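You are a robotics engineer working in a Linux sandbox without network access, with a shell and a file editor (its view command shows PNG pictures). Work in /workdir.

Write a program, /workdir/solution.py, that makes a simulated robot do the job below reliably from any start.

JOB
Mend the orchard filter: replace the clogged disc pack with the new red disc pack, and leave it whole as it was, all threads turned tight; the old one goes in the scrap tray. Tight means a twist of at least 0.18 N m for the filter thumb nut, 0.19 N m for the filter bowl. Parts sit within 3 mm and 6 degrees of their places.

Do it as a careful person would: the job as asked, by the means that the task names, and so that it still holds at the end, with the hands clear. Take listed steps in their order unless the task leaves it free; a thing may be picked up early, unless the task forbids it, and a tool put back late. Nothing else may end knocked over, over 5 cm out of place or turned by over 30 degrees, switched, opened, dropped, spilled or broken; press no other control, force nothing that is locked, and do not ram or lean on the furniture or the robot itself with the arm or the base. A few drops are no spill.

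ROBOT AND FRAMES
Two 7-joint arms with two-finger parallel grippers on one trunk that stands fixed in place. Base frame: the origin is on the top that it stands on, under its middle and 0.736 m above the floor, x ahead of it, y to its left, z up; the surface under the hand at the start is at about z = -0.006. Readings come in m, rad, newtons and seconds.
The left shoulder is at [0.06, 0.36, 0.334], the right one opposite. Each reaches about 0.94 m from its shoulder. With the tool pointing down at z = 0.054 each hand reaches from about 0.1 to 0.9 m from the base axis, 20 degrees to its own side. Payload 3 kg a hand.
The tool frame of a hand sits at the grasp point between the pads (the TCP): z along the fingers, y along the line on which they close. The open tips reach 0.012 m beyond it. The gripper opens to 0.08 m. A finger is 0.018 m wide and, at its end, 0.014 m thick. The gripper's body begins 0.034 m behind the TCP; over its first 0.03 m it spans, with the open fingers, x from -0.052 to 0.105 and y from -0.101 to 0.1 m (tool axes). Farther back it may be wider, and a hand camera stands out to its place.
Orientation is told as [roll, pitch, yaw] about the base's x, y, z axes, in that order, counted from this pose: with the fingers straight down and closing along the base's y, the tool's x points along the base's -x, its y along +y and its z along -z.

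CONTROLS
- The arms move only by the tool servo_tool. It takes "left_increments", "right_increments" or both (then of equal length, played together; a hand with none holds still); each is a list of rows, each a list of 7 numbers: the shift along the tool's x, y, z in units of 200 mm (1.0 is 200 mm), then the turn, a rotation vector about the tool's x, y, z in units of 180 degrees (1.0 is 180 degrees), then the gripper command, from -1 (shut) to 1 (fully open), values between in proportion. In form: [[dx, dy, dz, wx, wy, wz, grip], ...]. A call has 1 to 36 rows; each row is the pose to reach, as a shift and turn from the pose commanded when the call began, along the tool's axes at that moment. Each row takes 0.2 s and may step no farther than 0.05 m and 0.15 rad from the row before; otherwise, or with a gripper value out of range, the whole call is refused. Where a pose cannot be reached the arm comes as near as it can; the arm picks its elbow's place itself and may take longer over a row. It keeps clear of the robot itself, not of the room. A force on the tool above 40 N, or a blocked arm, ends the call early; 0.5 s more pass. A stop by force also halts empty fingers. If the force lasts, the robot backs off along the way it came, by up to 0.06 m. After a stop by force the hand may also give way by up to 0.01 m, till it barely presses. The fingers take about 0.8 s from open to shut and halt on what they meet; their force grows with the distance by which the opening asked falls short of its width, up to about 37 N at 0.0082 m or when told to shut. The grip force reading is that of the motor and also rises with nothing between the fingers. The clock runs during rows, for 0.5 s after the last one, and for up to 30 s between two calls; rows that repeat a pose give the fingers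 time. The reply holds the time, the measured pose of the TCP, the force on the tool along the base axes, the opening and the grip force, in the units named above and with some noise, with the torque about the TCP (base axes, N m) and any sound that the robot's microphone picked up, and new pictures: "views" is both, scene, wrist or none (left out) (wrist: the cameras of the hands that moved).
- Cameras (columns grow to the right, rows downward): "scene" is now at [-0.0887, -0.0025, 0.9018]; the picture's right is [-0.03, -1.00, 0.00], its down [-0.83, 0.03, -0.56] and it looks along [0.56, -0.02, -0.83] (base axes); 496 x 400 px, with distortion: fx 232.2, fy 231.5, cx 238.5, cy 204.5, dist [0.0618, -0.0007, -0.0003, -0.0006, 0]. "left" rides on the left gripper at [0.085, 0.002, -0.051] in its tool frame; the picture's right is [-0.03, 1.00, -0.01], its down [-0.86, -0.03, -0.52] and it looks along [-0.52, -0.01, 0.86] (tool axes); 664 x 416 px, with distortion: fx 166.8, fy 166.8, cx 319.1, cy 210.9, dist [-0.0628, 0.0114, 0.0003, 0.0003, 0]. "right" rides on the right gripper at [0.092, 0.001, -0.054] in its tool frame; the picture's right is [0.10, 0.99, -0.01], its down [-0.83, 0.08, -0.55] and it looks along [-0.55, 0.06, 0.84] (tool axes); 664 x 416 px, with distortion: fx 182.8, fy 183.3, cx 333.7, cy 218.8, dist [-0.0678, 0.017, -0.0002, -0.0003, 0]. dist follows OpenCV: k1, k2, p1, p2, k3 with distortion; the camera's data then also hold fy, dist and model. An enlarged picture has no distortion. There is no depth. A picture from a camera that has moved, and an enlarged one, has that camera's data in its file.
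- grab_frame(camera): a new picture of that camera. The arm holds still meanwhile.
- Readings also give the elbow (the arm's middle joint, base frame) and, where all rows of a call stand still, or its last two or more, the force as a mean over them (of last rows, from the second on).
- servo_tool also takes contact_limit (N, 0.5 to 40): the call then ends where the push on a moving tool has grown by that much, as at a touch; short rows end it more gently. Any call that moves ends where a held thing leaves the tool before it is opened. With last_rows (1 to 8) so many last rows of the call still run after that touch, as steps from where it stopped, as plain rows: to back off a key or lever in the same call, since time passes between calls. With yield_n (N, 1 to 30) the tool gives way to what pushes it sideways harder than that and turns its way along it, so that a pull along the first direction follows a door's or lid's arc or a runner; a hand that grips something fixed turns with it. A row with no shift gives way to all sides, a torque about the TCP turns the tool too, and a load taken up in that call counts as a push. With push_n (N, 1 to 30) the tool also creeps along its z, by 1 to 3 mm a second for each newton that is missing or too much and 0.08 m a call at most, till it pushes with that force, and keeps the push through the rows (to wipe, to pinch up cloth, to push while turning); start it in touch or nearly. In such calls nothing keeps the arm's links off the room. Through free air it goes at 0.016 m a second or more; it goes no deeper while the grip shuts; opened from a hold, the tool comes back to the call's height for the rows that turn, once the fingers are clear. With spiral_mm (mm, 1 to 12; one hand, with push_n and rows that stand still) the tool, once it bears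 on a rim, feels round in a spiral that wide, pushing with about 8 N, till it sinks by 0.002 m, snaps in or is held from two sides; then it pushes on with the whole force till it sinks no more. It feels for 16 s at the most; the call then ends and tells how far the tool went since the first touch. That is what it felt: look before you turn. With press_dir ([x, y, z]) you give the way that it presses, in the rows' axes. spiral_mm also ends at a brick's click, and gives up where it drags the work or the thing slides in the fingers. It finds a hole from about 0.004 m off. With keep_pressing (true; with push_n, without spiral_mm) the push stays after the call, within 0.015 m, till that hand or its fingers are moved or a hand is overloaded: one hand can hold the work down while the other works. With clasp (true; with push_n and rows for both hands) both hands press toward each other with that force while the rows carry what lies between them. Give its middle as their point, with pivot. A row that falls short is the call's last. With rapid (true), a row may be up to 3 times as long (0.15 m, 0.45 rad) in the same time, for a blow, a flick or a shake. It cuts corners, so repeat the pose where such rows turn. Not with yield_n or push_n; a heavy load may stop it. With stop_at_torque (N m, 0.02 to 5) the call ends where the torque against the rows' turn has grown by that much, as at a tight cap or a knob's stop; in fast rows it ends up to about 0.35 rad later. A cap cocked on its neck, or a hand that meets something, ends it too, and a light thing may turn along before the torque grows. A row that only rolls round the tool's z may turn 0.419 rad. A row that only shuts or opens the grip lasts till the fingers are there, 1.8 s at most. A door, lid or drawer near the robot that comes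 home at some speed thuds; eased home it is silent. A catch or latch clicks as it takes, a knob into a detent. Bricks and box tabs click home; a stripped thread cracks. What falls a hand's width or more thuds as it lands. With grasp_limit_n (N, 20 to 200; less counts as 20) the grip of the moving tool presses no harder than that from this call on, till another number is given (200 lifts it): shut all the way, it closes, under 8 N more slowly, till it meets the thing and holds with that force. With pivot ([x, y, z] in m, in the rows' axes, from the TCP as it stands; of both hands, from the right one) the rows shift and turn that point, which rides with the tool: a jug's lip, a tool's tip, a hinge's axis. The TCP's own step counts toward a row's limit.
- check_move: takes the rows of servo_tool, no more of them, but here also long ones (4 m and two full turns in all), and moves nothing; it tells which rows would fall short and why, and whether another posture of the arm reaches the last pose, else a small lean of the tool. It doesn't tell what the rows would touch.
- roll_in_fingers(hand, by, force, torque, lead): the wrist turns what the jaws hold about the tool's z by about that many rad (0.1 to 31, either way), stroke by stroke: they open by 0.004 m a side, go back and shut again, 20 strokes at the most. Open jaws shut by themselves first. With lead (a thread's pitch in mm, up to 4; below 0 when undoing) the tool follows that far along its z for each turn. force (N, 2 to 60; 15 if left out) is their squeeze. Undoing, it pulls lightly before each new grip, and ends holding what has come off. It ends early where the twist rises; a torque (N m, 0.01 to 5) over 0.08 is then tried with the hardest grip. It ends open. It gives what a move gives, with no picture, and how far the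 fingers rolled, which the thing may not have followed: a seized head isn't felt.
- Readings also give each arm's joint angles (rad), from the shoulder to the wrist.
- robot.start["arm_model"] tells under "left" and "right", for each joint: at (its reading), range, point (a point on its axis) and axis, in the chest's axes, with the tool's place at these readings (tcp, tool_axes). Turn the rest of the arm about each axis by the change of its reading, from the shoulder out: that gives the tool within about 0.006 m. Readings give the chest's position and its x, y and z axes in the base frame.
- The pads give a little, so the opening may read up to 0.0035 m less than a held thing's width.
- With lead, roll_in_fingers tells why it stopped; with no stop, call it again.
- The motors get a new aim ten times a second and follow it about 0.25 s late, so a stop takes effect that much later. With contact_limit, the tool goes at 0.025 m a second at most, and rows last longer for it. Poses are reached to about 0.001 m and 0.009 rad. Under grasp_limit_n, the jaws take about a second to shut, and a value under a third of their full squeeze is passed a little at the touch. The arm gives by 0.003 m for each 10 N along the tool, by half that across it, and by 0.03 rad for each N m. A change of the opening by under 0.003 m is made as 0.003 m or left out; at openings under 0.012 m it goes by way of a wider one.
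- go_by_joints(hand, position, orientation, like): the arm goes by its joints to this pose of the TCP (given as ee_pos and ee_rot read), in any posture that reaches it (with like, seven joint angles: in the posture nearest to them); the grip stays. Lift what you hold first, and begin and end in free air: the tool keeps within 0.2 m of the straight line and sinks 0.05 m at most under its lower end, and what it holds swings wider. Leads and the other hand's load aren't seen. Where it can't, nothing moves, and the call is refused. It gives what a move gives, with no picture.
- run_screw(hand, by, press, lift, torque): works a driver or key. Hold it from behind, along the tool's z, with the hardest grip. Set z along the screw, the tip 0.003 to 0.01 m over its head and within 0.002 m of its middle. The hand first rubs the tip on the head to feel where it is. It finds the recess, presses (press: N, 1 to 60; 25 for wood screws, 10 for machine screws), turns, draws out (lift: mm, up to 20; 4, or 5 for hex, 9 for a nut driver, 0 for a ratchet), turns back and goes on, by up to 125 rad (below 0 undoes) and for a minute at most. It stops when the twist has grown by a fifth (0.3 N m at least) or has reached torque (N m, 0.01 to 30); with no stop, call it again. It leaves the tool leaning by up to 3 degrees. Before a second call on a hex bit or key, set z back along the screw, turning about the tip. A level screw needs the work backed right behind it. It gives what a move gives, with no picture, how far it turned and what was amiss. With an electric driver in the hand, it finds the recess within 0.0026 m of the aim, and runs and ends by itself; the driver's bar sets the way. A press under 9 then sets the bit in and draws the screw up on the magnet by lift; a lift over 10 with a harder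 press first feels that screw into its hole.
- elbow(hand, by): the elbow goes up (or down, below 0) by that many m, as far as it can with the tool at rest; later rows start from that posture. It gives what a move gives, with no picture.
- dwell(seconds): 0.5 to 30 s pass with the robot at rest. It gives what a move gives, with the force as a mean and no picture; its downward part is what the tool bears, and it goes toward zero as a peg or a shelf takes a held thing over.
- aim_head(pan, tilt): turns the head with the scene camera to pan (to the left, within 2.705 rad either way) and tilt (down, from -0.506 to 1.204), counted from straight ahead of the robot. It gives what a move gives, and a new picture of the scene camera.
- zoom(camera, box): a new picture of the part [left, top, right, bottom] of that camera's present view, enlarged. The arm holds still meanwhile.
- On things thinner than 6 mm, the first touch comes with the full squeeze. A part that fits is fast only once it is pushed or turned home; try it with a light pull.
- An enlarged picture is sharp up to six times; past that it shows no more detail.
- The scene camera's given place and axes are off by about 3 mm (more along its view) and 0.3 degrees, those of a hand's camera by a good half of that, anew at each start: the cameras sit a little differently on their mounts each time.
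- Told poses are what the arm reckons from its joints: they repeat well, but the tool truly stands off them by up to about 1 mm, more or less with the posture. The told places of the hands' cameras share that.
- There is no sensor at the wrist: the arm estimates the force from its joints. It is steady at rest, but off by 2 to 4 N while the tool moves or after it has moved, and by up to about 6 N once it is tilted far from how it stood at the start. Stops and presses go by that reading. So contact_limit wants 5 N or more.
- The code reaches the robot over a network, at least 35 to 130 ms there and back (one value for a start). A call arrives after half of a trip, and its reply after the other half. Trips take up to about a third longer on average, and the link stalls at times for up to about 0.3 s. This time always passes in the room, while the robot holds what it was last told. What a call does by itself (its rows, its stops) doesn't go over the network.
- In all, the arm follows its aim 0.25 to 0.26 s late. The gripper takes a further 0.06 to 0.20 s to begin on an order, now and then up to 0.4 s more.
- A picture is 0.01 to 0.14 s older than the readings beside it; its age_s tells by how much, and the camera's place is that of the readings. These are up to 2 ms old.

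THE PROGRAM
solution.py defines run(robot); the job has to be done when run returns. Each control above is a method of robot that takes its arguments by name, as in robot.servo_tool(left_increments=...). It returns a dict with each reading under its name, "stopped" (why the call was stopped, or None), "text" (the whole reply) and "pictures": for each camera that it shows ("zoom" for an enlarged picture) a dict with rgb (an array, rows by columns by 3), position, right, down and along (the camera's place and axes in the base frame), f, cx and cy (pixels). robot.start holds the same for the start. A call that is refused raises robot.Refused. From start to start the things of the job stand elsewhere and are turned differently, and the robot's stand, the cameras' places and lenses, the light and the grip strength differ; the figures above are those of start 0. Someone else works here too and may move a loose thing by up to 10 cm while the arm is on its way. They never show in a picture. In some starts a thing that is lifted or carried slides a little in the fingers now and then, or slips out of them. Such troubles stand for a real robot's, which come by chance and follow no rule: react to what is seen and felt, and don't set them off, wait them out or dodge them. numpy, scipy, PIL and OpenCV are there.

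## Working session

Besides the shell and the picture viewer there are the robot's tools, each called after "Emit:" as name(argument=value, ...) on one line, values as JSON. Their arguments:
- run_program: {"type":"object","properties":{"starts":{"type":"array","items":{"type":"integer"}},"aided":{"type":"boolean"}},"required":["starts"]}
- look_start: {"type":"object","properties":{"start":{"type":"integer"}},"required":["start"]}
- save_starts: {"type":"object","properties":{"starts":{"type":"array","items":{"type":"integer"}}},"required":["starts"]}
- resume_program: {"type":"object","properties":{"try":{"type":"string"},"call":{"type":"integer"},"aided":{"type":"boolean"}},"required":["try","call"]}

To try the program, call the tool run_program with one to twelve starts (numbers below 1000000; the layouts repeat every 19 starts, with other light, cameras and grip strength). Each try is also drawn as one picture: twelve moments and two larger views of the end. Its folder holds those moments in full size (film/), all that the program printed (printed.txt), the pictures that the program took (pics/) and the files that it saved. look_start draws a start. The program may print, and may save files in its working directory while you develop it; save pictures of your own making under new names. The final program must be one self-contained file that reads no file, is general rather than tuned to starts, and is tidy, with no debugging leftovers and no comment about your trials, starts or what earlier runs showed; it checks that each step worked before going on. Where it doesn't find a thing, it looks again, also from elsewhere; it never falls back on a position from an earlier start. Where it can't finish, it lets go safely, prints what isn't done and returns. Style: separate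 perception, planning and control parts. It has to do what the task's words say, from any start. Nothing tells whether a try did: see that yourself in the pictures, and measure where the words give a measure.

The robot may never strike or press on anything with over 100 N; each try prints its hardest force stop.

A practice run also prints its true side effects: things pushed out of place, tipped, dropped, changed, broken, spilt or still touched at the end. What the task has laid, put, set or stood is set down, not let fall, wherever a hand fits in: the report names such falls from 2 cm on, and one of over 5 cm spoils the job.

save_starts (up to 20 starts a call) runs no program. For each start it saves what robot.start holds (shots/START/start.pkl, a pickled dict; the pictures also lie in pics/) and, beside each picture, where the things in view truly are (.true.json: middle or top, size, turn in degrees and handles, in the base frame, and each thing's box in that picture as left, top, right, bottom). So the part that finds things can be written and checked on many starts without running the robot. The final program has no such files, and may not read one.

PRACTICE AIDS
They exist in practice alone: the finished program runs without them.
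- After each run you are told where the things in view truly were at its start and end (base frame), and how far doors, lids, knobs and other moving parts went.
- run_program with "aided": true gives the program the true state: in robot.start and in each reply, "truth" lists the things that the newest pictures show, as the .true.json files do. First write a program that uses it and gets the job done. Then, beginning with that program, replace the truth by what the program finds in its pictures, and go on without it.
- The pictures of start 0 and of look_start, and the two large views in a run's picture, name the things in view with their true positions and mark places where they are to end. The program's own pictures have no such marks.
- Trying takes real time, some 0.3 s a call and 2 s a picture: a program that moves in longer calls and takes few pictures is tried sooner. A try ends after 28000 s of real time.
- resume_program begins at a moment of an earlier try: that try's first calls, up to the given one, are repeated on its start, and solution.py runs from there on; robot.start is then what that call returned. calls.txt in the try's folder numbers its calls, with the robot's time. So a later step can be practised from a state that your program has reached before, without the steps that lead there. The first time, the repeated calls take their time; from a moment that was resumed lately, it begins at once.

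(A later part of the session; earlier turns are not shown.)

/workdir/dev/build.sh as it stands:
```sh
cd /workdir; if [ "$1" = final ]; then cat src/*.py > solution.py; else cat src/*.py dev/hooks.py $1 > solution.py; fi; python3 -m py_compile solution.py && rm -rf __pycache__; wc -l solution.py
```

```bash
cd /workdir && cat src/80_job.py
```

```text
class Job:
    """The steps of the repair. Each checks its outcome and raises Trouble where that is wrong."""

    def __init__(self, robot):
        self.troubles = (Trouble, robot.Refused)
        self.arm, self.idle_arm = Arm(robot, "right"), Arm(robot, "left")
        self.eyes = Eyes(robot, self.arm)
        self.bench = Bench()
        self.overview = None    # the latest from the head
        self.load = None        # the part in the fingers
        self.hold = None        # its pose in the tool's frame
        self.missed = []        # tool poses that the arm was held up on its way to

    def steps(self):
        """The whole job, as a series of what is to be done and the call that does it."""
        yield "find the filter and the tray", self.get_ready
        taken_off = []
        while (part := self.bench.stack[-1]) is not CLOGGED:
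            yield f"take the {part.name} off", partial(self.remove, part)
            taken_off.append(part)
        yield "put the clogged pack in the tray", self.discard
        for part in (RED, *reversed(taken_off)):
            yield f"fit the {part.name}", partial(self.install, part)
        yield "leave the clogged pack in the tray", self.check_tray

    def shortcomings(self):
        """What is not yet where it belongs, in words."""
        places = self.bench.places
        if not (CLOGGED in places and TRAY in places and self.bench.in_tray(places[CLOGGED])):
            yield "the clogged pack is not in the tray"
        for part in (RED, YELLOW, BLUE, COLLAR, NUT, BOWL):
            if part not in self.bench.stack:
                yield f"the {part.name} is not on the filter"

    def persist(self, step):
        """Does the step, trying anew after a trouble."""
        for left in reversed(range(ATTEMPTS)):
            try:
                return step()
            except self.troubles as trouble:
                with suppress(*self.troubles):
                    self.recover(trouble)
                if not left:
                    raise
                print(f"Trying again, since {trouble}.")

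    def recover(self, trouble):
        """Notes where a part was lost, and frees the hand unless it carries one."""
        if self.load and not self.arm.holds(self.load):
            self.bench.places[self.load] = resting(self.load, self.bench.under(self.arm.pose))
            self.load = None
        if not self.load:
            self.let_go()
            if isinstance(trouble, NoRoom):
                self.arm.untangle()

    # ---- getting about ----

    def burden(self):
        """Points over the fingers and what they hold, in the tool's frame."""
        if self.load:
            return np.vstack([fingers(self.load.width), corners_of(self.load, self.hold)])
        return fingers(self.arm.opening)

    def approach(self, tools, lift=0.0, ahead=0.0):
        """Returns the first tool pose that is in reach, having gone so far over and ahead of it."""
        self.arm.keep_elbow_up()
        choices = list(itertools.islice(distinct(tools), 40))
        choices.sort(key=lambda tool: sum(tool.is_near(other, 0.05, 0.5) for other in self.missed))
        for tool in choices:
            over = tool.shifted(lift * UP)
            end = over.shifted(ahead * heading(yaw_of(tool)))
            for path in self.bench.routes(self.arm.aim, end, self.burden(), bool(self.load)):
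                whole = path + glide(end, over) + glide(over, tool)
                if (self.bench.clears(self.arm.linkage, self.arm.angles, whole)
                        and self.arm.can_follow(whole)):
                    if self.arm.follow(path):
                        return tool
                    self.missed.append(tool)
                    self.arm.rise(HOVER)
                    raise Trouble("the arm was held up")
        raise NoRoom("the arm has no room to get there")

    def grasp(self, part, pose, tool):
        """Comes down on the part from over it and shuts the fingers."""
        self.arm.move(tool.at_height(self.arm.aim.p[2]))
        if self.arm.feel_to(tool.p[2], 1.5 * TOUCH) and self.arm.pose.p[2] > tool.p[2] + 0.002:
            raise Trouble(f"something is in the way of the fingers at the {part.name}")
        self.arm.centre(tool.p)
        self.hold = self.arm.pose.inverse() @ pose
        self.shut_on(part)

    def shut_on(self, part):
        self.arm.open_to(0)
        if not self.arm.holds(part):
            raise Trouble(f"the fingers missed the {part.name}")

    def let_go(self):
        """Opens the fingers and lifts them clear."""
        if self.arm.opening == 0:
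            self.arm.open_to(min(WIDE_OPEN, self.arm.reading("grip_width") + PLAY))
        self.load = None
        if self.arm.aim.p[2] < TALLEST:
            self.arm.rise(HOVER)

    # ---- looking ----

    def look_from_head(self):
        self.approach([ASIDE])
        return Overview(self.eyes.from_head(TABLE_AREA), self.bench.table)

    def look_from_above(self, place):
        self.approach(self.bench.views(place, 0.26, self.burden()))
        return Overview(self.eyes.from_hand(place + polygon(0.17, 8)), self.bench.table)

    def overviews(self, place):
        """Looks for something from over the place, then from the head, then from all round."""
        yield self.look_from_above(place)
        yield self.look_from_head()
        for spot in sorted(LOOKOUTS, key=lambda spot: apart(spot, place)):
            yield self.look_from_above(spot)

    def survey(self):
        """Notes where the filter, the tray and everything that could be in the way stands."""
        self.overview = self.look_from_head()
        places = self.bench.places
        for thing in (HEAD, BOARD, TRAY):
            pose = self.overview.find_flat(thing)
            for spot in [] if thing is BOARD else LOOKOUTS:
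                pose = pose or self.look_from_above(spot).find_flat(thing)
            if pose is None and thing is not BOARD:
                raise Trouble(f"the {thing.name} is not to be seen")
            if pose and (thing not in places or apart(pose.p, places[thing].p) > 0.008):
                places[thing] = pose
            if thing in places:
                self.overview.explain(thing, places[thing])
        self.note_clutter()

    def note_clutter(self):
        for thing, pose in self.bench.everything().items():
            self.overview.explain(thing, pose)
        self.bench.clutter, self.bench.on_table = self.overview.clutter(), self.overview.on_table

    def look_at(self, part, pose):
        """A picture from the hand of the part, if it is at or near that pose."""
        return self.eyes.from_hand(around(corners_of(part, pose)[:, None], 0.012))

    def see_seated(self, part, reach=0.009):
        """Goes over the part's seat and returns the part's pose there, or None."""
        self.arm.open_to(part.width + PLAY)
        seat = self.bench.seat(part)
        grips = self.bench.grips(part, seat, self.bench.tilt_for(part))
        self.approach(grips, self.bench.lift_for(part))
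        guess = seat.p + part.thread / 2 * UP
        return find_upright(self.eyes.from_hand(around(guess, 0.024 + reach)), part, guess, reach)

    def see_filter(self):
        """Checks from beside it that the filter stands where it is thought to."""
        head = self.bench.places[HEAD]
        picture = self.eyes.from_hand(around(head.p + SPINDLE_TIP * UP, 0.03))
        if self.bench.stack:
            top = self.bench.stack[-1]
            pose = find_upright(picture, top, self.bench.seat(top).p, 0.009)
        else:
            pose = find_spindle(picture, head)
        if pose is None:
            self.survey()
            raise Trouble("the filter is not where it stood")
        if apart(pose.p, head.p) > 0.0025:
            self.bench.shift_filter((pose.p - head.p) * LEVEL)

    def see_load(self):
        """Measures how the part sits in the fingers; if it sits badly, it is put down."""
        part = self.load
        picture = self.look_at(part, self.arm.pose @ self.hold)
        hold = find_held(picture, part, self.arm.pose, self.hold)
        if not self.arm.holds(part):
            raise Trouble(f"the {part.name} is no longer in the fingers")
        if hold is None:
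            self.park(part)
            raise Trouble(f"the {part.name} did not sit well in the fingers")
        self.hold = hold

    def see_loose(self, part):
        """The pose of a loose part under the hand, or None if it is no longer there."""
        last = self.bench.places[part]
        return find_loose(self.look_at(part, last), part, spot_under(part, last))

    def see_near(self, part, spot):
        """Goes to look at the spot and returns the pose of the loose part there, or None."""
        views = self.bench.views(spot, part.foot + 0.1, self.burden())
        self.approach(views, ahead=0.04 + 0.4 * part.foot)
        pose = find_loose(self.eyes.from_hand(spot + polygon(part.foot + 0.05, 8)), part, spot)
        return pose if pose and not self.bench.on_spindle(pose) else None

    def guesses(self, part):
        """Spots to look for a loose part: where it was last, then wherever it seems to show."""
        last = self.bench.places.get(part)
        if last:
            yield spot_under(part, last)
        for overview in self.overviews(self.bench.under(last or self.bench.places[HEAD])):
            for pose in overview.sightings(part, 3):
                yield self.bench.under(pose)

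    def is_on_filter(self, part):
        """Tells whether the part is on the filter; one that is lost may have fallen onto it."""
        head = self.bench.places[HEAD]
        loose = part is not self.load and part not in self.bench.stack
        near = apart(self.bench.places.get(part, head).p, head.p) < 0.06
        if loose and near and self.see_seated(part):
            self.bench.places.pop(part, None)
            self.bench.stack.append(part)
        return part in self.bench.stack

    # ---- the steps ----

    def get_ready(self):
        """Parks the idle arm, surveys the table and trues both cameras up."""
        self.idle_arm.rest()
        self.idle_arm.travel(sweep(self.idle_arm.aim, IDLE))
        self.arm.open_to(WIDE_OPEN)
        self.bench = Bench()
        self.survey()
        for spot in LOOKOUTS:
            self.approach(self.bench.views(spot, 0.26, self.burden()))
            if self.eyes.calibrate():
                break
        bowl = self.see_seated(BOWL, reach=0.024)
        if bowl is None:
            raise Trouble("the bowl is not to be seen on the filter")
        error = self.bench.seat(BOWL).p - bowl.p
        self.eyes.scene_error += error * LEVEL
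        self.bench.places = {HEAD: self.bench.places[HEAD].shifted(-error)}
        self.survey()
        for pose in self.overview.sightings(RED, 1):
            self.bench.places[RED] = resting(RED, self.bench.under(pose))
            self.note_clutter()

    def remove(self, part):
        self.take(part)
        self.park(part)

    def discard(self):
        self.take(CLOGGED)
        way_out = self.arm.aim
        try:
            tool = self.approach(self.bench.scrappings(CLOGGED, self.hold), HOVER)
        except NoRoom:
            self.park(CLOGGED)
            raise
        self.set_down(CLOGGED, tool)
        pose = self.see_loose(CLOGGED)
        self.approach([way_out])
        self.survey()
        if pose is None or not self.bench.in_tray(pose):
            raise Trouble("the clogged pack does not lie in the tray")

    def check_tray(self):
        self.survey()
        if not any(map(self.bench.in_tray, self.overview.sightings(CLOGGED, 3))):
            self.discard()

    def install(self, part):
        if not self.is_on_filter(part):
            self.fetch(part)
            self.put_on(part)
        if part.pitch:
            self.screw_on(part)
        pose = self.see_fitted(part)
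        if not pose.is_near(self.bench.seat(part), 0.0025):
            self.take_off(part)
            raise Trouble(f"the {part.name} was not down on its seat")

    # ---- handling the parts ----

    def see_fitted(self, part):
        """The pose of a part that has been put on; it counts as lost if it is not there."""
        pose = self.see_seated(part)
        if pose is None:
            self.survey()
            self.bench.places[part] = resting(self.bench.stack.pop(), self.bench.places[HEAD].p)
            raise Trouble(f"the {part.name} is not to be seen on the filter")
        return pose

    def take(self, part):
        if self.is_on_filter(part):
            self.take_off(part)
        elif self.load is not part:
            self.pick_up(part)
        self.see_load()

    def fetch(self, part):
        """Gets hold of a loose part in the way that its seat calls for."""
        tilt = self.bench.tilt_for(part)
        for _ in range(3):
            if self.load is not part:
                self.pick_up(part, tilt)
            self.see_load()
            if abs(tilt_in(self.hold) - tilt) < 8 * DEGREE:
                return
            self.park(part)
        raise Trouble(f"the hand gets no good hold of the {part.name}")

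    def grasp_seated(self, part, pose):
        if part.pitch or apart(pose.p, self.bench.places[HEAD].p) > 0.003:
            self.bench.shift_filter((pose.p - self.bench.places[HEAD].p) * LEVEL)
        self.grasp(part, pose, Pose(pose @ (part.grip * UP), self.arm.aim.R))

    def take_off(self, part):
        """Takes the topmost part off the filter and lifts it clear of the spindle."""
        pose = self.see_seated(part)
        if pose is None:
            self.survey()
            raise Trouble(f"the {part.name} is not to be seen on the filter")
        if part is COLLAR and CLOGGED in self.bench.stack:
            self.bench.shift_filter((pose.p - self.bench.seat(part).p) * UP)
            packs = around(self.bench.seat(self.bench.stack[1]).p, 0.05)
            self.bench.stack[:3] = read_packs(self.eyes.from_hand(packs), self.bench.places[HEAD])
        hover = self.arm.aim.p[2]
        self.grasp_seated(part, pose)
        if part.pitch:
            self.unscrew(part)
        self.load = self.bench.stack.pop()
        if self.arm.feel_to(hover, 2 * TOUCH):
            self.bench.stack.append(part)
            self.load = None
            raise Trouble(f"the {part.name} did not come up freely")

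    def reach_for(self, part, pose, tilt):
        """Goes over a loose part, with that tilt if there is room, and looks at it once more.

        Returns the tool pose for taking it, or None if it is not there.
        """
        for _ in range(2):
            planned = self.bench.places[part] = pose
            self.note_clutter()
            tool = self.approach([tool for choice in (tilt, *OTHER_TILTS)
                                  for tool in self.bench.grips(part, pose, choice)], HOVER)
            pose = self.see_loose(part)
            if pose is None:
                return None
            if apart(pose.p, planned.p) < 0.006 and abs(pose.axis @ planned.axis) > math.cos(0.07):
                break
        self.bench.places[part] = pose @ Pose(R=turn(math.pi * X * (pose.axis @ tool.axis > 0)))
        return tool.shifted(pose.p - planned.p)

    def seek(self, part, tilt):
        """Finds a loose part and goes over it. Returns the tool pose for taking it."""
        for spot in self.guesses(part):
            with suppress(NoRoom):
                pose = self.see_near(part, spot)
                if pose and (tool := self.reach_for(part, pose, tilt)):
                    return tool
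            self.bench.places.pop(part, None)
        raise NoRoom(f"the {part.name} is not to be found within reach")

    def pick_up(self, part, tilt=0.0):
        self.arm.open_to(part.width + PLAY)
        tool = self.seek(part, tilt)
        self.grasp(part, self.bench.places[part], tool)
        self.load = part
        del self.bench.places[part]
        self.arm.rise(HOVER)

    def set_down(self, part, tool):
        """Lowers the part from over that tool pose until it stands, and lets go of it."""
        if not self.arm.feel_to(tool.p[2] - 0.008) or self.arm.pose.p[2] > tool.p[2] + 0.01:
            self.arm.rise(HOVER)
            self.survey()
            raise Trouble(f"the {part.name} found no footing")
        self.bench.places[part] = self.arm.pose @ self.hold
        self.let_go()

    def park(self, part):
        self.set_down(part, self.approach(self.bench.parkings(part, self.hold), 0.04))

    def put_on(self, part):
        """Slips the held part over the spindle, down to its seat or into its thread."""
        fittings = self.bench.fittings(part, self.hold)
        self.approach(fittings, self.bench.lift_for(part) + 0.01, ahead=0.06)
        self.see_filter()
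        foot = self.bench.seat(part).p - part.foot * UP
        over_tip = (SPINDLE_TIP + 0.008 - self.bench.seat_height(part)) * UP
        tool = setting(part, self.hold, yaw_of(self.arm.aim), tilt_in(self.hold)).shifted(foot)
        self.arm.move(tool.at_height(self.arm.aim.p[2]))
        self.see_load()
        tool = setting(part, self.hold, yaw_of(self.arm.aim), tilt_in(self.hold)).shifted(foot)
        self.arm.move(tool.shifted(over_tip), 0.008)
        self.arm.centre(foot, self.hold @ (-part.foot * UP))
        depth = tool.p[2] + part.thread
        self.arm.feel_to(depth - 0.005)
        if self.arm.pose.p[2] > depth + 0.0015:
            self.arm.wiggle_down()
        if self.arm.pose.p[2] > depth + 0.0025:
            raise Trouble(f"the {part.name} caught on its way down")
        if part.pitch:
            self.arm.travel(helix(self.arm.aim, self.arm.aim @ self.hold.p, FIRST_TURN, part.pitch))
            if self.follows_pull():
                raise Trouble(f"the {part.name} has not taken its thread")
        self.bench.stack.append(part)
        self.let_go()

    # ---- the threads ----

    def regrip(self, part, wrist):
        """Lets go, turns the wrist to that angle and grips anew."""
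        self.arm.open_to(part.width + 0.01)
        self.arm.roll(wrist - self.arm.wrist)
        self.shut_on(part)

    def follows_pull(self):
        """Tells whether what is in the fingers comes up under a light pull."""
        before = self.arm.aim
        if not self.arm.feel_to(before.p[2] + 0.007):
            return True
        self.arm.move(before)
        return False

    def unscrew(self, part):
        """Turns the part back, stroke by stroke, until it follows a light pull."""
        seated = self.bench.seat(part).p[2] + part.grip
        while self.arm.aim.p[2] < seated + 2 * part.thread:
            if not self.arm.roll(WRIST_RANGE[0] - self.arm.wrist, part.pitch):
                raise Trouble(f"the {part.name} does not turn")
            if self.arm.aim.p[2] > seated + 0.5 * part.thread and self.follows_pull():
                return
            self.regrip(part, WRIST_RANGE[1])
        raise Trouble(f"the {part.name} does not come off")

    def screw_on(self, part):
        """Turns the part on, stroke by stroke, until it is tight."""
        self.grasp_seated(part, self.see_fitted(part))
        seated = self.bench.seat(part).p[2] + part.grip
        for _ in range(round(2.5 * part.thread / part.pitch)):
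            pitch = part.pitch if self.arm.aim.p[2] > seated - 0.001 else 0.0
            free = self.arm.roll(WRIST_RANGE[1] - self.arm.wrist, pitch, stop_at_torque=0.25)
            home = (not free or not pitch) and self.arm.aim.p[2] < seated + 0.003
            if home and self.tighten(part):
                return self.let_go()
            self.regrip(part, WRIST_RANGE[0])
        raise Trouble(f"the {part.name} does not get tight")

    def tighten(self, part):
        """Turns on slowly, and tells whether that took on average the twist that is asked for."""
        self.arm.open_to(part.width + 0.01)
        self.arm.roll(WRIST_RANGE[0] + 1 - self.arm.wrist)
        unloaded = self.arm.mean_twist(1.0)
        self.shut_on(part)
        return self.arm.mean_twist(1.0) - unloaded >= part.twist

    def finish(self):
        """Puts down whatever is in the fingers and takes the hand away."""
        if self.load:
            self.park(self.load)
        self.approach([ASIDE])


def run(robot):
    job = Job(robot)
    for what, step in job.steps():
        try:
            job.persist(step)
        except job.troubles as trouble:
            print(f"Could not {what}, since {trouble}.")
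            for shortcoming in job.shortcomings():
                print(f"Not done: {shortcoming}.")
            break
    else:
        print("The filter is mended, and the clogged pack is in the tray.")
    try:
        job.persist(job.finish)
    except job.troubles as trouble:
        print(f"The hand is not clear, since {trouble}.")
```

```bash
cd /workdir && cat src/30_picture.py src/35_find.py; cat dev/hooks.py
```

```text
# ==================================================================================================
# Perception
# ==================================================================================================


class Camera:
    """A camera's place and lens."""

    def __init__(self, data):
        axes = np.column_stack([data["right"], data["down"], data["along"]])
        self.pose = Pose(data["position"], Rotation.from_matrix(axes).as_matrix())
        self.focal = np.array([data["f"], data.get("fy", data["f"])])
        self.centre = np.array([data["cx"], data["cy"]])
        self.radial = data["dist"][:2] if "dist" in data else (0.0, 0.0)
        self.size = np.array(data["rgb"].shape[1::-1])

    def project(self, points):
        local = (np.asarray(points) - self.pose.p) @ self.pose.R
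        flat = local[..., :2] / np.maximum(local[..., 2:], 1e-3)
        if any(self.radial):
            r2 = np.sum(flat ** 2, axis=-1, keepdims=True)
            flat = flat * (1 + r2 * (self.radial[0] + r2 * self.radial[1]))
        return self.centre + self.focal * flat

    def contains(self, pixels):
        return np.all((pixels >= 1) & (pixels <= self.size - 2), axis=-1)

    def pixels_per_metre(self, point):
        return self.focal[0] / max((point - self.pose.p) @ self.pose.axis, 0.02)

    def box_round(self, points):
        """The box to enlarge so that the points fill the picture, at most six times."""
        pixels = self.project(points).reshape(-1, 2)
        low, high = pixels.min(axis=0), pixels.max(axis=0)
        half = self.size / 2 * np.clip(np.max((high - low) / self.size), 1 / 6, 1)
        middle = np.clip((low + high) / 2, half, self.size - half)
        return [int(round(v)) for v in (*(middle - half), *(middle + half))]


def sample(image, pixels):
    """The image's values at a two-dimensional array of pixel places."""
    return cv2.remap(image, pixels.astype(np.float32), None, cv2.INTER_LINEAR,
                     borderMode=cv2.BORDER_REPLICATE)


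class Picture(Camera):
    """An enlarged picture, with the means to find edges and colours in it."""

    def __init__(self, data):
        super().__init__(data)
        self.rgb = data["rgb"].astype(np.float32)
        self.smooth = cv2.GaussianBlur(self.rgb, (0, 0), 1.0)
        self._directions = {}

    def balance(self):
        """Takes the colour cast out, given that the lightest things in the picture are white."""
        light = self.smooth.min(axis=2) * (self.smooth.max(axis=2) < 252)
        white = np.median(self.smooth[light >= np.percentile(light, 90)], axis=0)
        self.smooth *= white.mean() / white

    def colours(self, points):
        """At each point the logarithms of red and of blue over green, and of the brightness."""
        red, green, blue = np.moveaxis(sample(self.smooth, self.project(points)), -1, 0) + 5
        usual = np.median(self.smooth.mean(axis=2)) + 5
        return np.log(np.dstack([red / green, blue / green, (red + green + blue) / 3 / usual]))

    def likeness(self, thing, points):
        """For a two-dimensional array of points, how much each has the thing's colour (0 to 1)."""
        colours = self.colours(points)
        excess = (colours - np.clip(colours, *np.transpose(thing.colour))) / (0.1, 0.1, 0.2)
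        return self.contains(self.project(points)) / (1 + np.sum(excess ** 2, axis=-1))

    def directions(self, sigma):
        """Per pixel the doubled angle of the edge there, as a vector that fades for weak edges."""
        if sigma not in self._directions:
            tone = cv2.GaussianBlur(np.log(self.rgb + 25), (0, 0), sigma)
            gy, gx = np.gradient(tone, axis=(0, 1))
            xx, yy, xy = (np.sum(a * b, axis=2) for a, b in ((gx, gx), (gy, gy), (gx, gy)))
            total = xx + yy + (0.05 / math.hypot(sigma, 1)) ** 2
            self._directions[sigma] = np.dstack([(xx - yy) / total, 2 * xy / total])
        return self._directions[sigma]

    def outline(self, shape, pose):
        """The shape's outline: its points in the base frame and their normals in the picture."""
        eye = pose.inverse() @ self.pose.p
        samples = np.concatenate([edges.seen_from(eye) for edges in shape])
        points, ahead = pose @ samples[:, 0], pose @ (samples[:, 0] + 1e-4 * samples[:, 1])
        along = unit(self.project(ahead) - self.project(points))
        return points, np.column_stack([-along[:, 1], along[:, 0]])

    def agreement(self, shape, pose, shifts, step):
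        """For each shift of the pose, how well the outline follows edges, from -1 to 1."""
        points, normals = self.outline(shape, pose)
        blur = max(1.0, 0.4 * step * self.pixels_per_metre(pose.p + shifts.mean(axis=0)))
        nx, ny = normals.T
        doubled = np.column_stack([nx ** 2 - ny ** 2, 2 * nx * ny])
        pixels = self.project(points + shifts[:, None])
        match = np.sum(sample(self.directions(round(blur)), pixels) * doubled, axis=2)
        return np.mean(match * self.contains(pixels), axis=1)

    def nearest_edges(self, pixels, normals, reach):
        """Along each normal: the distance to the clearest edge nearby, and its weight (0 to 1)."""
        steps, spacing = np.linspace(-reach - 1, reach + 1, 2 * round(2 * reach) + 5, retstep=True)
        line = pixels[:, None] + steps[:, None] * normals[:, None]
        aside = np.column_stack([normals[:, 1], -normals[:, 0]])[:, None]
        profile = np.mean([sample(self.smooth, line + k * aside) for k in (-2, 0, 2)], axis=0)
        slope = np.linalg.norm(np.gradient(profile, spacing, axis=1), axis=2)
        level = ndimage.maximum_filter1d(profile.mean(axis=2), 13, axis=1) + 25
        peak = slope >= ndimage.maximum_filter1d(slope, 3, axis=1)
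        clarity = peak * slope / (slope + 0.05 * level)
        best = 1 + np.argmax((clarity * np.exp(-0.5 * (steps / reach) ** 2))[:, 1:-1], axis=1)
        rows = np.arange(len(pixels))
        before, at, after = (slope[rows, best + k] for k in (-1, 0, 1))
        fine = np.clip(0.5 * (before - after) / np.minimum(before - 2 * at + after, -1e-6), -1, 1)
        weight = np.clip((clarity[rows, best] - 0.15) / 0.35, 0, 1) * self.contains(pixels)
        return steps[best] + fine * spacing, weight


@dataclass
class Fit:
    pose: Pose
    support: float      # the share of the outline that lies on edges


def refine(picture, shape, pose, slack, reach):
    """Pulls the shape's outline onto the edges within reach of it.

    slack tells how far the pose may plausibly be off: three shifts and three turns in its own axes.
    """
    start, support = pose, 0.0
    stiffness = np.diag(1 / np.maximum(slack, 1e-6) ** 2)
    for shrink in (1, 1, 0.7, 0.7, 0.5, 0.35, 0.25, 0.2, 0.15, 0.15):
        points, normals = picture.outline(shape, pose)
        pixels, scale = picture.project(points), picture.pixels_per_metre(pose.p)
        span = max(2.0, max(0.0003, shrink * reach) * scale)
        gap, weight = picture.nearest_edges(pixels, normals, span)
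        support = np.mean(weight * np.exp(-0.5 * (gap / max(0.8, 0.00025 * scale)) ** 2))
        motions = [*pose.R.T, *(np.cross(axis, points - pose.p) for axis in pose.R.T)]
        moved = [picture.project(points + 1e-5 * motion) - pixels for motion in motions]
        slopes = np.sum(moved * normals, axis=2).T / 1e-5
        weight = weight / (1 + (2 * gap / span) ** 2) ** 2 / (0.5 * span) ** 2
        pull = slopes.T @ (weight * gap) + stiffness @ np.hstack(pose.step_to(start))
        change = np.linalg.solve(stiffness + slopes.T @ (slopes * weight[:, None]), pull)
        pose = pose @ Pose(change[:3], turn(change[3:]))
    return Fit(pose, float(support))


def search(picture, shape, poses, shifts, step, slack, keep=4):
    """The best fit of the shape among the given poses, each tried at all shifts."""
    ranked = []
    for pose in poses:
        scores = picture.agreement(shape, pose, shifts, step)
        for _ in range(math.ceil(keep / len(poses))):
            best = np.argmax(scores)
            ranked.append((scores[best], pose.shifted(shifts[best])))
            scores[np.linalg.norm(shifts - shifts[best], axis=1) < 2.5 * step] = -np.inf
    ranked.sort(key=lambda entry: -entry[0])
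    fits = [refine(picture, shape, pose, slack, 1.5 * step) for _, pose in ranked[:keep]]
    return max(fits, key=lambda fit: fit.support)


CELL = 0.005
GRID = np.dstack(np.meshgrid(np.arange(0, 0.95, CELL), np.arange(-0.7, 0.5, CELL), 0,
                             indexing="ij"))
IN_FRONT = GRID[..., 0] > 0.14      # of the robot's own body
TABLE_AREA = rectangle(0.83, 1.02) + [0.465, -0.09, 0]
TALLEST = 0.28      # of the things on the table that are no part of the job


def cells_of(points):
    """The rows and the columns of the grid under the points."""
    cells = np.rint((points[..., :2] - GRID[0, 0, :2]) / CELL).astype(int)
    return tuple(np.moveaxis(np.clip(cells, 0, np.array(GRID.shape[:2]) - 1), -1, 0))


def filled(size, corners):
    """A mask of the convex hull of the corners, which are given as column and row."""
    mask, corners = np.zeros(size, np.uint8), np.rint(corners).astype(np.int32).reshape(-1, 2)
    if len(corners):
        cv2.fillConvexPoly(mask, cv2.convexHull(corners), 1)
    return mask > 0


def depth_in(mask):
    """For each cell of the grid, how far it lies inside the mask."""
    return ndimage.distance_transform_edt(mask) * CELL


class Overview:
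    """What one picture of the whole table tells."""

    def __init__(self, picture, table):
        self.picture = picture
        self.ground = GRID + table * UP
        self.bare_pixels = self._bare_pixels()
        self.explained = self.bare_pixels.copy()
        self.bare = self._on_grid(self.bare_pixels)
        self.on_table = depth_in(filled(self.bare.shape, np.argwhere(self.bare)[:, ::-1])) > 0.015

    def _bare_pixels(self):
        """The wide, even patches that have the hue which prevails in front of the robot."""
        tone = np.log(self.picture.smooth + 5)
        hue = tone - tone.mean(axis=2, keepdims=True)
        slope = np.linalg.norm(np.gradient(tone, axis=(0, 1)), axis=(0, 3))
        front = filled(slope.shape, self.picture.project(rectangle(0.3, 0.8) + 0.45 * X))
        calm = (slope < 0.03) & (front if front.mean() > 0.05 else True)
        off = np.linalg.norm(hue - np.median(hue[calm], axis=0), axis=2)
        even = ndimage.binary_opening(((slope < 0.04) & (off < 0.05))
                                      | ((slope < 0.1) & (off < 0.035)))
        labels, count = ndimage.label(even)
        patches = np.arange(1, count + 1)
        good = ((ndimage.sum(even, labels, patches) > 150)
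                & (np.array(ndimage.median(off, labels, patches)) < 0.033))
        return ndimage.binary_dilation(np.isin(labels, patches[good]))

    def _shown_in(self, mask, points):
        pixels = self.picture.project(points)
        return (sample(mask.astype(np.float32), pixels) > 0.5) & self.picture.contains(pixels)

    def _on_grid(self, mask, height=0.0):
        return self._shown_in(mask, self.ground + height * UP)

    def _unexplained(self):
        return self.on_table & ~self._on_grid(self.explained)

    def explain(self, thing, pose):
        """Marks the pixels that a known thing accounts for."""
        for corners in thing.bulk:
            widened = around(pose @ corners.reshape(-1, 1, 3), 0.012)
            self.explained |= filled(self.explained.shape, self.picture.project(widened))

    def _candidates(self, thing, stances, spots, slack):
        """For each patch of the spots, the pose that fits best and how well it follows edges."""
        patches = np.round(spots / 0.06) * 0.06
        for patch in np.unique(patches, axis=0):
            pose = search(self.picture, thing.shape, [pose.shifted(patch) for pose in stances],
                          spots[apart(patches, patch) == 0] - patch, CELL, slack, keep=1).pose
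            yield pose, self.picture.agreement(thing.shape, pose, np.zeros((1, 3)), 0)[0]

    def find_flat(self, thing):
        """The pose of a wide, four-cornered thing, or None.

        It is told by its outline, its colour and the bare table all round it.
        """
        length, width, height = thing.bulk[0][1, 0] * [2, 2, 1]
        face = rim(rectangle(0.75 * length, 0.75 * width) + height * UP, UP).points[None]
        border = rim(rectangle(length + 0.06, width + 0.06) + 0.01 * UP, UP).points[None]
        alike = ndimage.uniform_filter(self.picture.likeness(thing, self.ground + height * UP), 19)
        spots = self.ground[(depth_in(self._unexplained()) > 0.32 * width) & (alike > 0.35)]
        stances = [Pose(R=turn(angle * UP)) for angle in np.arange(0, 180, 5) * DEGREE]
        best, least = None, 0.3
        for pose, edges in self._candidates(thing, stances, spots, (0.01, 0.01, 0, 0, 0, 0.1)):
            inside, outside = (self._shown_in(self.bare_pixels, pose @ line).mean()
                               for line in (face, border))
            colour = np.median(self.picture.likeness(thing, pose @ face))
            score = edges * colour * max(0, outside - inside)
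            if score > least:
                best, least = pose, score
        return best

    def sightings(self, part, count):
        """The poses in which a loose part most likely stands or lies, by outline and colour."""
        scored = []
        for stances in ([resting(part, 0)], leaning(part, 0, [90])):
            height = stances[0].p[2]
            alike = self.picture.likeness(part, self.ground + height * UP)
            alike = ndimage.uniform_filter(alike * ~self._on_grid(self.bare_pixels, height), 5)
            spots = self.ground[(alike > 0.35) & self.on_table & IN_FRONT]
            scored += [(edges * colour_match(self.picture, part, pose), pose) for pose, edges in
                       self._candidates(part, stances, spots, (0.005, 0.005, 0.005, 0.05, 0.05, 0))]
        poses = []
        for score, pose in sorted(scored, key=lambda entry: -entry[0]):
            if score > 0.4 and all(apart(pose.p, other.p) > 0.03 for other in poses):
                poses.append(pose)
        return poses[:count]

    def clutter(self):
        """For each cell, the greatest height that an unknown thing there can have."""
        explained = ndimage.binary_closing(self.explained, iterations=3) | self.explained
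        heights = np.zeros(self.bare.shape)
        for height in np.arange(0, TALLEST, CELL):
            heights[~self._on_grid(explained, height)] = height + CELL
        return heights * (self.on_table & ~self._on_grid(explained))


def spins(part, pose):
    """The pose in as many turns about its axis as the part's flats call for."""
    count = 4 if part.sides < 20 else 1
    return [pose @ Pose(R=turn(2 * math.pi * k / count / part.sides * UP)) for k in range(count)]


def leaning(part, spot, leans):
    """Poses in which the part rests on the spot, leaning all ways round by these degrees."""
    girth = 2 * math.pi * math.hypot(part.foot, part.width / 2)
    return [resting(part, spot, turn(way)) for lean in np.radians(leans)
            for way in polygon(lean, max(8, round(girth * math.sin(lean) / 0.008)))]


def colour_match(picture, part, pose):
    return picture.likeness(part, pose @ part.core[None]).mean()


def find_upright(picture, part, guess, reach):
    """The pose of a part that stands upright within reach of the guess, or None."""
    step = reach / 6
    shape = [KNOB] if part is BOWL else part.shape[:2]
    fit = search(picture, shape, spins(part, Pose(guess)), lattice([reach] * 3, step), step,
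                 (0.01, 0.01, 0.01, 0, 0, 0.3), keep=6)
    return fit.pose if fit.support > 0.5 and colour_match(picture, part, fit.pose) > 0.3 else None


def find_loose(picture, part, spot):
    """The pose of a part that stands, leans or lies near that spot, or None."""
    shifts = lattice((0.021, 0.021, 0.012), 0.003) + 0.006 * UP
    upright = search(picture, part.shape, spins(part, resting(part, spot)), shifts, 0.003,
                     (0.01, 0.01, 0.01, 0, 0, 0.3), keep=6)
    other = search(picture, part.shape, leaning(part, spot, [12, 30, 60, 90]), shifts, 0.003,
                   (0.01, 0.01, 0.01, 0.3, 0.3, 0.3), keep=10)
    fit = other if other.support > upright.support + 0.05 else upright
    return fit.pose if fit.support > 0.55 and colour_match(picture, part, fit.pose) > 0.5 else None


def find_held(picture, part, tool, hold):
    """The pose of a held part in the tool's frame, or None. It may have slid from its hold."""
    expected = Pose(hold.p * [1, 0, 1], hold.R)
    for reach, step, tilts in ((0.002, 0.001, [0]), (0.014, 0.001, range(-60, 61, 4))):
        poses = [tool @ Pose(expected.p, turn(tilt * DEGREE * Y) @ expected.R) for tilt in tilts]
        fit = search(picture, part.shape, poses, lattice((reach, 0, reach), step) @ tool.R.T, step,
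                     (0.005, 0.0005, 0.005, 0.003, 0.1, 0.1), keep=6)
        if fit.support > 0.6:
            break
    return tool.inverse() @ fit.pose if fit.support > 0.45 else None


def find_spindle(picture, guess):
    """The pose of the bare spindle near the guess, or None."""
    fit = search(picture, SPINDLE.shape, [guess], lattice((0.01, 0.01, 0), 0.0005), 0.0005,
                 (0.005, 0.005, 0, 0, 0, 0))
    return fit.pose if fit.support > 0.55 else None


def find_pads(picture, tool):
    """The pose at which the hand camera sees the open pads, in the tool's frame, or None."""
    fit = search(picture, PADS, [tool], lattice([0.005] * 3, 0.001), 0.001,
                 [0.003] * 3 + [0.004] * 3)
    return tool.inverse() @ fit.pose if fit.support > 0.8 else None


def read_packs(picture, head):
    """The disc packs on the spindle, from the lowest up, by the colours of their near sides."""
    facing = bearing(picture.pose.p - head.p)
    side = np.array([heading(facing + a) for a in np.linspace(-0.6, 0.6, 9)]) * RED.width / 2
    points = head.p + side + (STACK_SEAT + RED.foot * np.array([1, 3, 5]))[:, None, None] * UP
    alike = {pack: picture.likeness(pack, points).mean(axis=1) for pack in (CLOGGED, YELLOW, BLUE)}
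    return max(itertools.permutations(alike),
               key=lambda order: sum(alike[pack][level] for level, pack in enumerate(order)))




# ---------------- dev hooks ----------------
import pickle, time, traceback, os
np.set_printoptions(precision=1,suppress=True,linewidth=220)
_LOG=open('dev.log','w'); _N=[0]; _TR={}; _CL=[0.0]; _SUP=[]
def log(*a): print(f'[{_N[0]} {_CL[0]:.0f}]',*a,file=_LOG,flush=True)
class _Proxy:
    def __init__(s,r): s.r=r; s.start=r.start; s.Refused=r.Refused
    def __getattr__(s,n):
        f=getattr(s.r,n)
        def g(**k):
            r=f(**k); _N[0]+=1; _CL[0]=r.get('clock',_CL[0])
            if r.get('pictures'):
                _TR.clear(); t=r.get('truth') or []
                for o in (t['things'] if isinstance(t,dict) else t): _TR[o['name']]=o
            ex=[l for l in r['text'].split('\n') if not l.startswith(('left_','right_','chest','head pan','clock','left joints','right joints','stops so far','truth')) and 'times; it has' not in l]
            if n=='check_move':
                if 'fall short' in r['text']: log('   check:',r['text'][28:150])
            elif n in('elbow','go_by_joints'): log(n,'    elbow',np.array(r['right_joint angles']),r['stopped'])
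            elif n not in('zoom','grab_frame') and (ex or r['stopped']):
                log('   ',n,'|'.join(ex)[:200].replace('the force on the tool changed by as much as was asked; the commanded pose now lies on the row\'s line, as far along as the tool got','TOUCH'),'z %.1f'%(1000*r['right_ee_pos'][2]),'F',np.array(r['right_wrist_force']),'Tz',r['right_torque'][2],'w',r['right_grip_width'])
            return r
        return g
_NAME={'collar':'filter collar','thumb nut':'filter thumb nut','bowl':'filter bowl'}
def _true(part):
    o=_TR.get(_NAME.get(part.name,part.name))
    if o is None: return None,None
    return np.array(o['centre']),o['tilt']
def _err(part,pose):
    c,t=_true(part)
    if c is None or pose is None: return ''
    return f'ERR {1000*(pose@((part.top-part.foot)/2*UP)-c)} lean {pose.lean/DEGREE:.1f}/{t}'
_search=search
def search(*a,**k):
    f=_search(*a,**k); _SUP.append(round(f.support,2)); return f
def _enc(x):
    if isinstance(x,Picture): return ('pic',dict(rgb=x.rgb.astype(np.uint8),position=x.pose.p,right=x.pose.R[:,0],down=x.pose.R[:,1],along=x.pose.R[:,2],f=x.focal[0],cx=x.centre[0],cy=x.centre[1]))
    if isinstance(x,Thing): return ('thing',x.name)
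    if isinstance(x,Pose): return ('pose',(x.p,x.R))
    if isinstance(x,(tuple,list)): return ('list',[_enc(y) for y in x])
    return ('raw',x)
def _wrap_find(name):
    f=globals()[name]
    def g(*a):
        _SUP.clear(); t=time.process_time(); r=f(*a); t=time.process_time()-t
        pickle.dump((name,[_enc(x) for x in a],_enc(r),dict(_TR)),open(f'f{_N[0]:03d}_{name}.pkl','wb'))
        part=next((x for x in a if isinstance(x,Thing)),None); info=''
        if r is None: info='NONE'
        elif name=='find_held': info=f'hold {1000*r.p} tilt {tilt_in(r)/DEGREE:.1f} (was {1000*a[3].p} {tilt_in(a[3])/DEGREE:.1f}) '+_err(part,a[2]@r)
        elif name=='find_pads': info=1000*r.p
        elif name=='read_packs': info=[p.name for p in r]
        elif name=='find_spindle': info=f'off {1000*(r.p-a[1].p)}'+(f" ERR {1000*(r.p-_TR['filter head']['centre'])[:2]}" if 'filter head' in _TR else '')
        elif isinstance(part,Part): info=f'off {1000*(r.p-getattr(a[2],"p",a[2]))} lean {r.lean/DEGREE:.1f} '+_err(part,r)
        else: info=1000*r.p
        log('  ',name,part.name if part else '',_SUP,info,f'{t:.1f}s'); return r
    globals()[name]=g
for _n in [n for n in list(globals()) if n.startswith('find_') or n=='read_packs']: _wrap_find(_n)
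def _dump(j):
    b=j.bench
    pickle.dump(dict(places={t.name:(p.p,p.R) for t,p in b.places.items()},stack=[t.name for t in b.stack],clutter=b.clutter.astype(np.float16),on_table=b.on_table,load=j.load and j.load.name,hold=j.hold and (j.hold.p,j.hold.R),aim=(j.arm.aim.p,j.arm.aim.R),opening=j.arm.opening,mount=(j.eyes.mount.p,j.eyes.mount.R),scene_error=j.eyes.scene_error,scene=j.overview and _enc(j.overview.picture),explained=j.overview and j.overview.explained),open(f'b{_N[0]:03d}.pkl','wb'))
_cl=Bench.clears
def _cl2(s,L,q,path):
    r=_cl(s,L,q,path)
    if not r:
        Q=np.array([q,*L.follow(q,path)]); P=L.skins(Q); g=np.min(P[...,2]-s.relief((),MARGINS[0])[cells_of(P)],axis=1)
        log('   UNCLEAR yaw %.0f tilt %.0f gap %.3f at %d/%d bend %.2f'%(yaw_of(path[-1])/DEGREE,tilt_of(path[-1])/DEGREE,g.min(),g.argmin(),len(g),Q[:,5].min()))
    return r
Bench.clears=_cl2
_fo=Arm.follow
def _fo2(s,path,**o):
    q=s.angles; r=_fo(s,path,**o)
    if r and len(path)>6 and not o and s.side=='right':
        p=list(s.linkage.follow(q,path))[-1]; A,B=s.linkage.skins([p,s.angles]); e=np.linalg.norm(A-B,axis=1).reshape(len(FOREARM),-1).max(axis=1)
        log('   PRED wrist %.0f mid %.0f elbow %.0f q6 %.2f'%(1000*e[:2].max(),1000*e[4],1000*e[6],p[5]-s.angles[5]))
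    return r
Arm.follow=_fo2
_mt=Arm.mean_twist
def _mt2(s,a):
    r=_mt(s,a); log('    mean twist %.3f gf %.0f'%(r,s.reading('gripper_force'))); return r
Arm.mean_twist=_mt2
_ov=Overview.__init__
def _ov2(s,p,t):
    pickle.dump(('overview',[_enc(p),_enc(t)],_enc(None),dict(_TR)),open(f'f{_N[0]:03d}_overview.pkl','wb')); _ov(s,p,t)
Overview.__init__=_ov2
def _wrap(cls,name):
    f=getattr(cls,name)
    def g(s,*a,**k):
        if name in ('park','put_on','pick_up','discard'): _dump(s)
        if name!='approach': log(name,*[x.name for x in a if isinstance(x,Thing)])
        try: r=f(s,*a,**k)
        except Trouble as e:
            if not hasattr(e,'seen'): e.seen=1; log('TROUBLE',e); _dump(s)
            raise
        if name=='approach': log('   at',np.round(1000*r.p),'yaw %.0f tilt %.0f'%(yaw_of(r)/DEGREE,tilt_of(r)/DEGREE),'gaps',np.round(1000*s.bench.gaps([r],np.zeros((0,3)),[SPINDLE,*s.bench.stack],MARGINS)[:,0]) if HEAD in s.bench.places else '','q',np.array(s.arm.reading('joint angles')))
        return r
    setattr(cls,name,g)
for _n in ('get_ready','survey','approach','remove','install','take_off','pick_up','park','discard','put_on','screw_on','unscrew','finish'): _wrap(Job,_n)
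_run=run
def run(robot):
    try: _run(_Proxy(robot))
    except Exception: log(traceback.format_exc()); print('CRASH',traceback.format_exc()[-300:])
def _restore(robot,f):
    d=pickle.load(open(f,'rb')); T={t.name:t for t in list(globals().values()) if isinstance(t,Thing)}
    r=_Proxy(robot); st=dict(r.dwell(seconds=0.5)); st['pictures']={c:r.grab_frame(camera=c)['pictures'][c] for c in ('scene','right')}; st['arm_model']=pickle.load(open('/workdir/shots/0/start.pkl','rb'))['arm_model']; r.start=st
    j=Job(r); b=j.bench; b.places={T[k]:Pose(*v) for k,v in d['places'].items()}; b.stack=[T[k] for k in d['stack']]
    b.clutter=d['clutter'].astype(float); b.on_table=d['on_table']; j.load=T.get(d['load']); j.hold=d['hold'] and Pose(*d['hold'])
    j.arm.aim=Pose(*d['aim']); j.arm.opening=d['opening']; j.eyes.mount=Pose(*d['mount']); j.eyes.scene_error=d['scene_error']
    j.overview=Overview(Picture(d['scene'][1]),b.table)
    if 'explained' in d: j.overview.explained=d['explained']
    return j
```

```bash
cd /workdir && sh dev/build.sh && df -h . | tail -1 && ls runs | tail -5
```

```text
1746 solution.py
/dev/vda        252G  8.5G   73G  11% /
032_start54
032_start60
032_start66
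033_start21
034_start42
```

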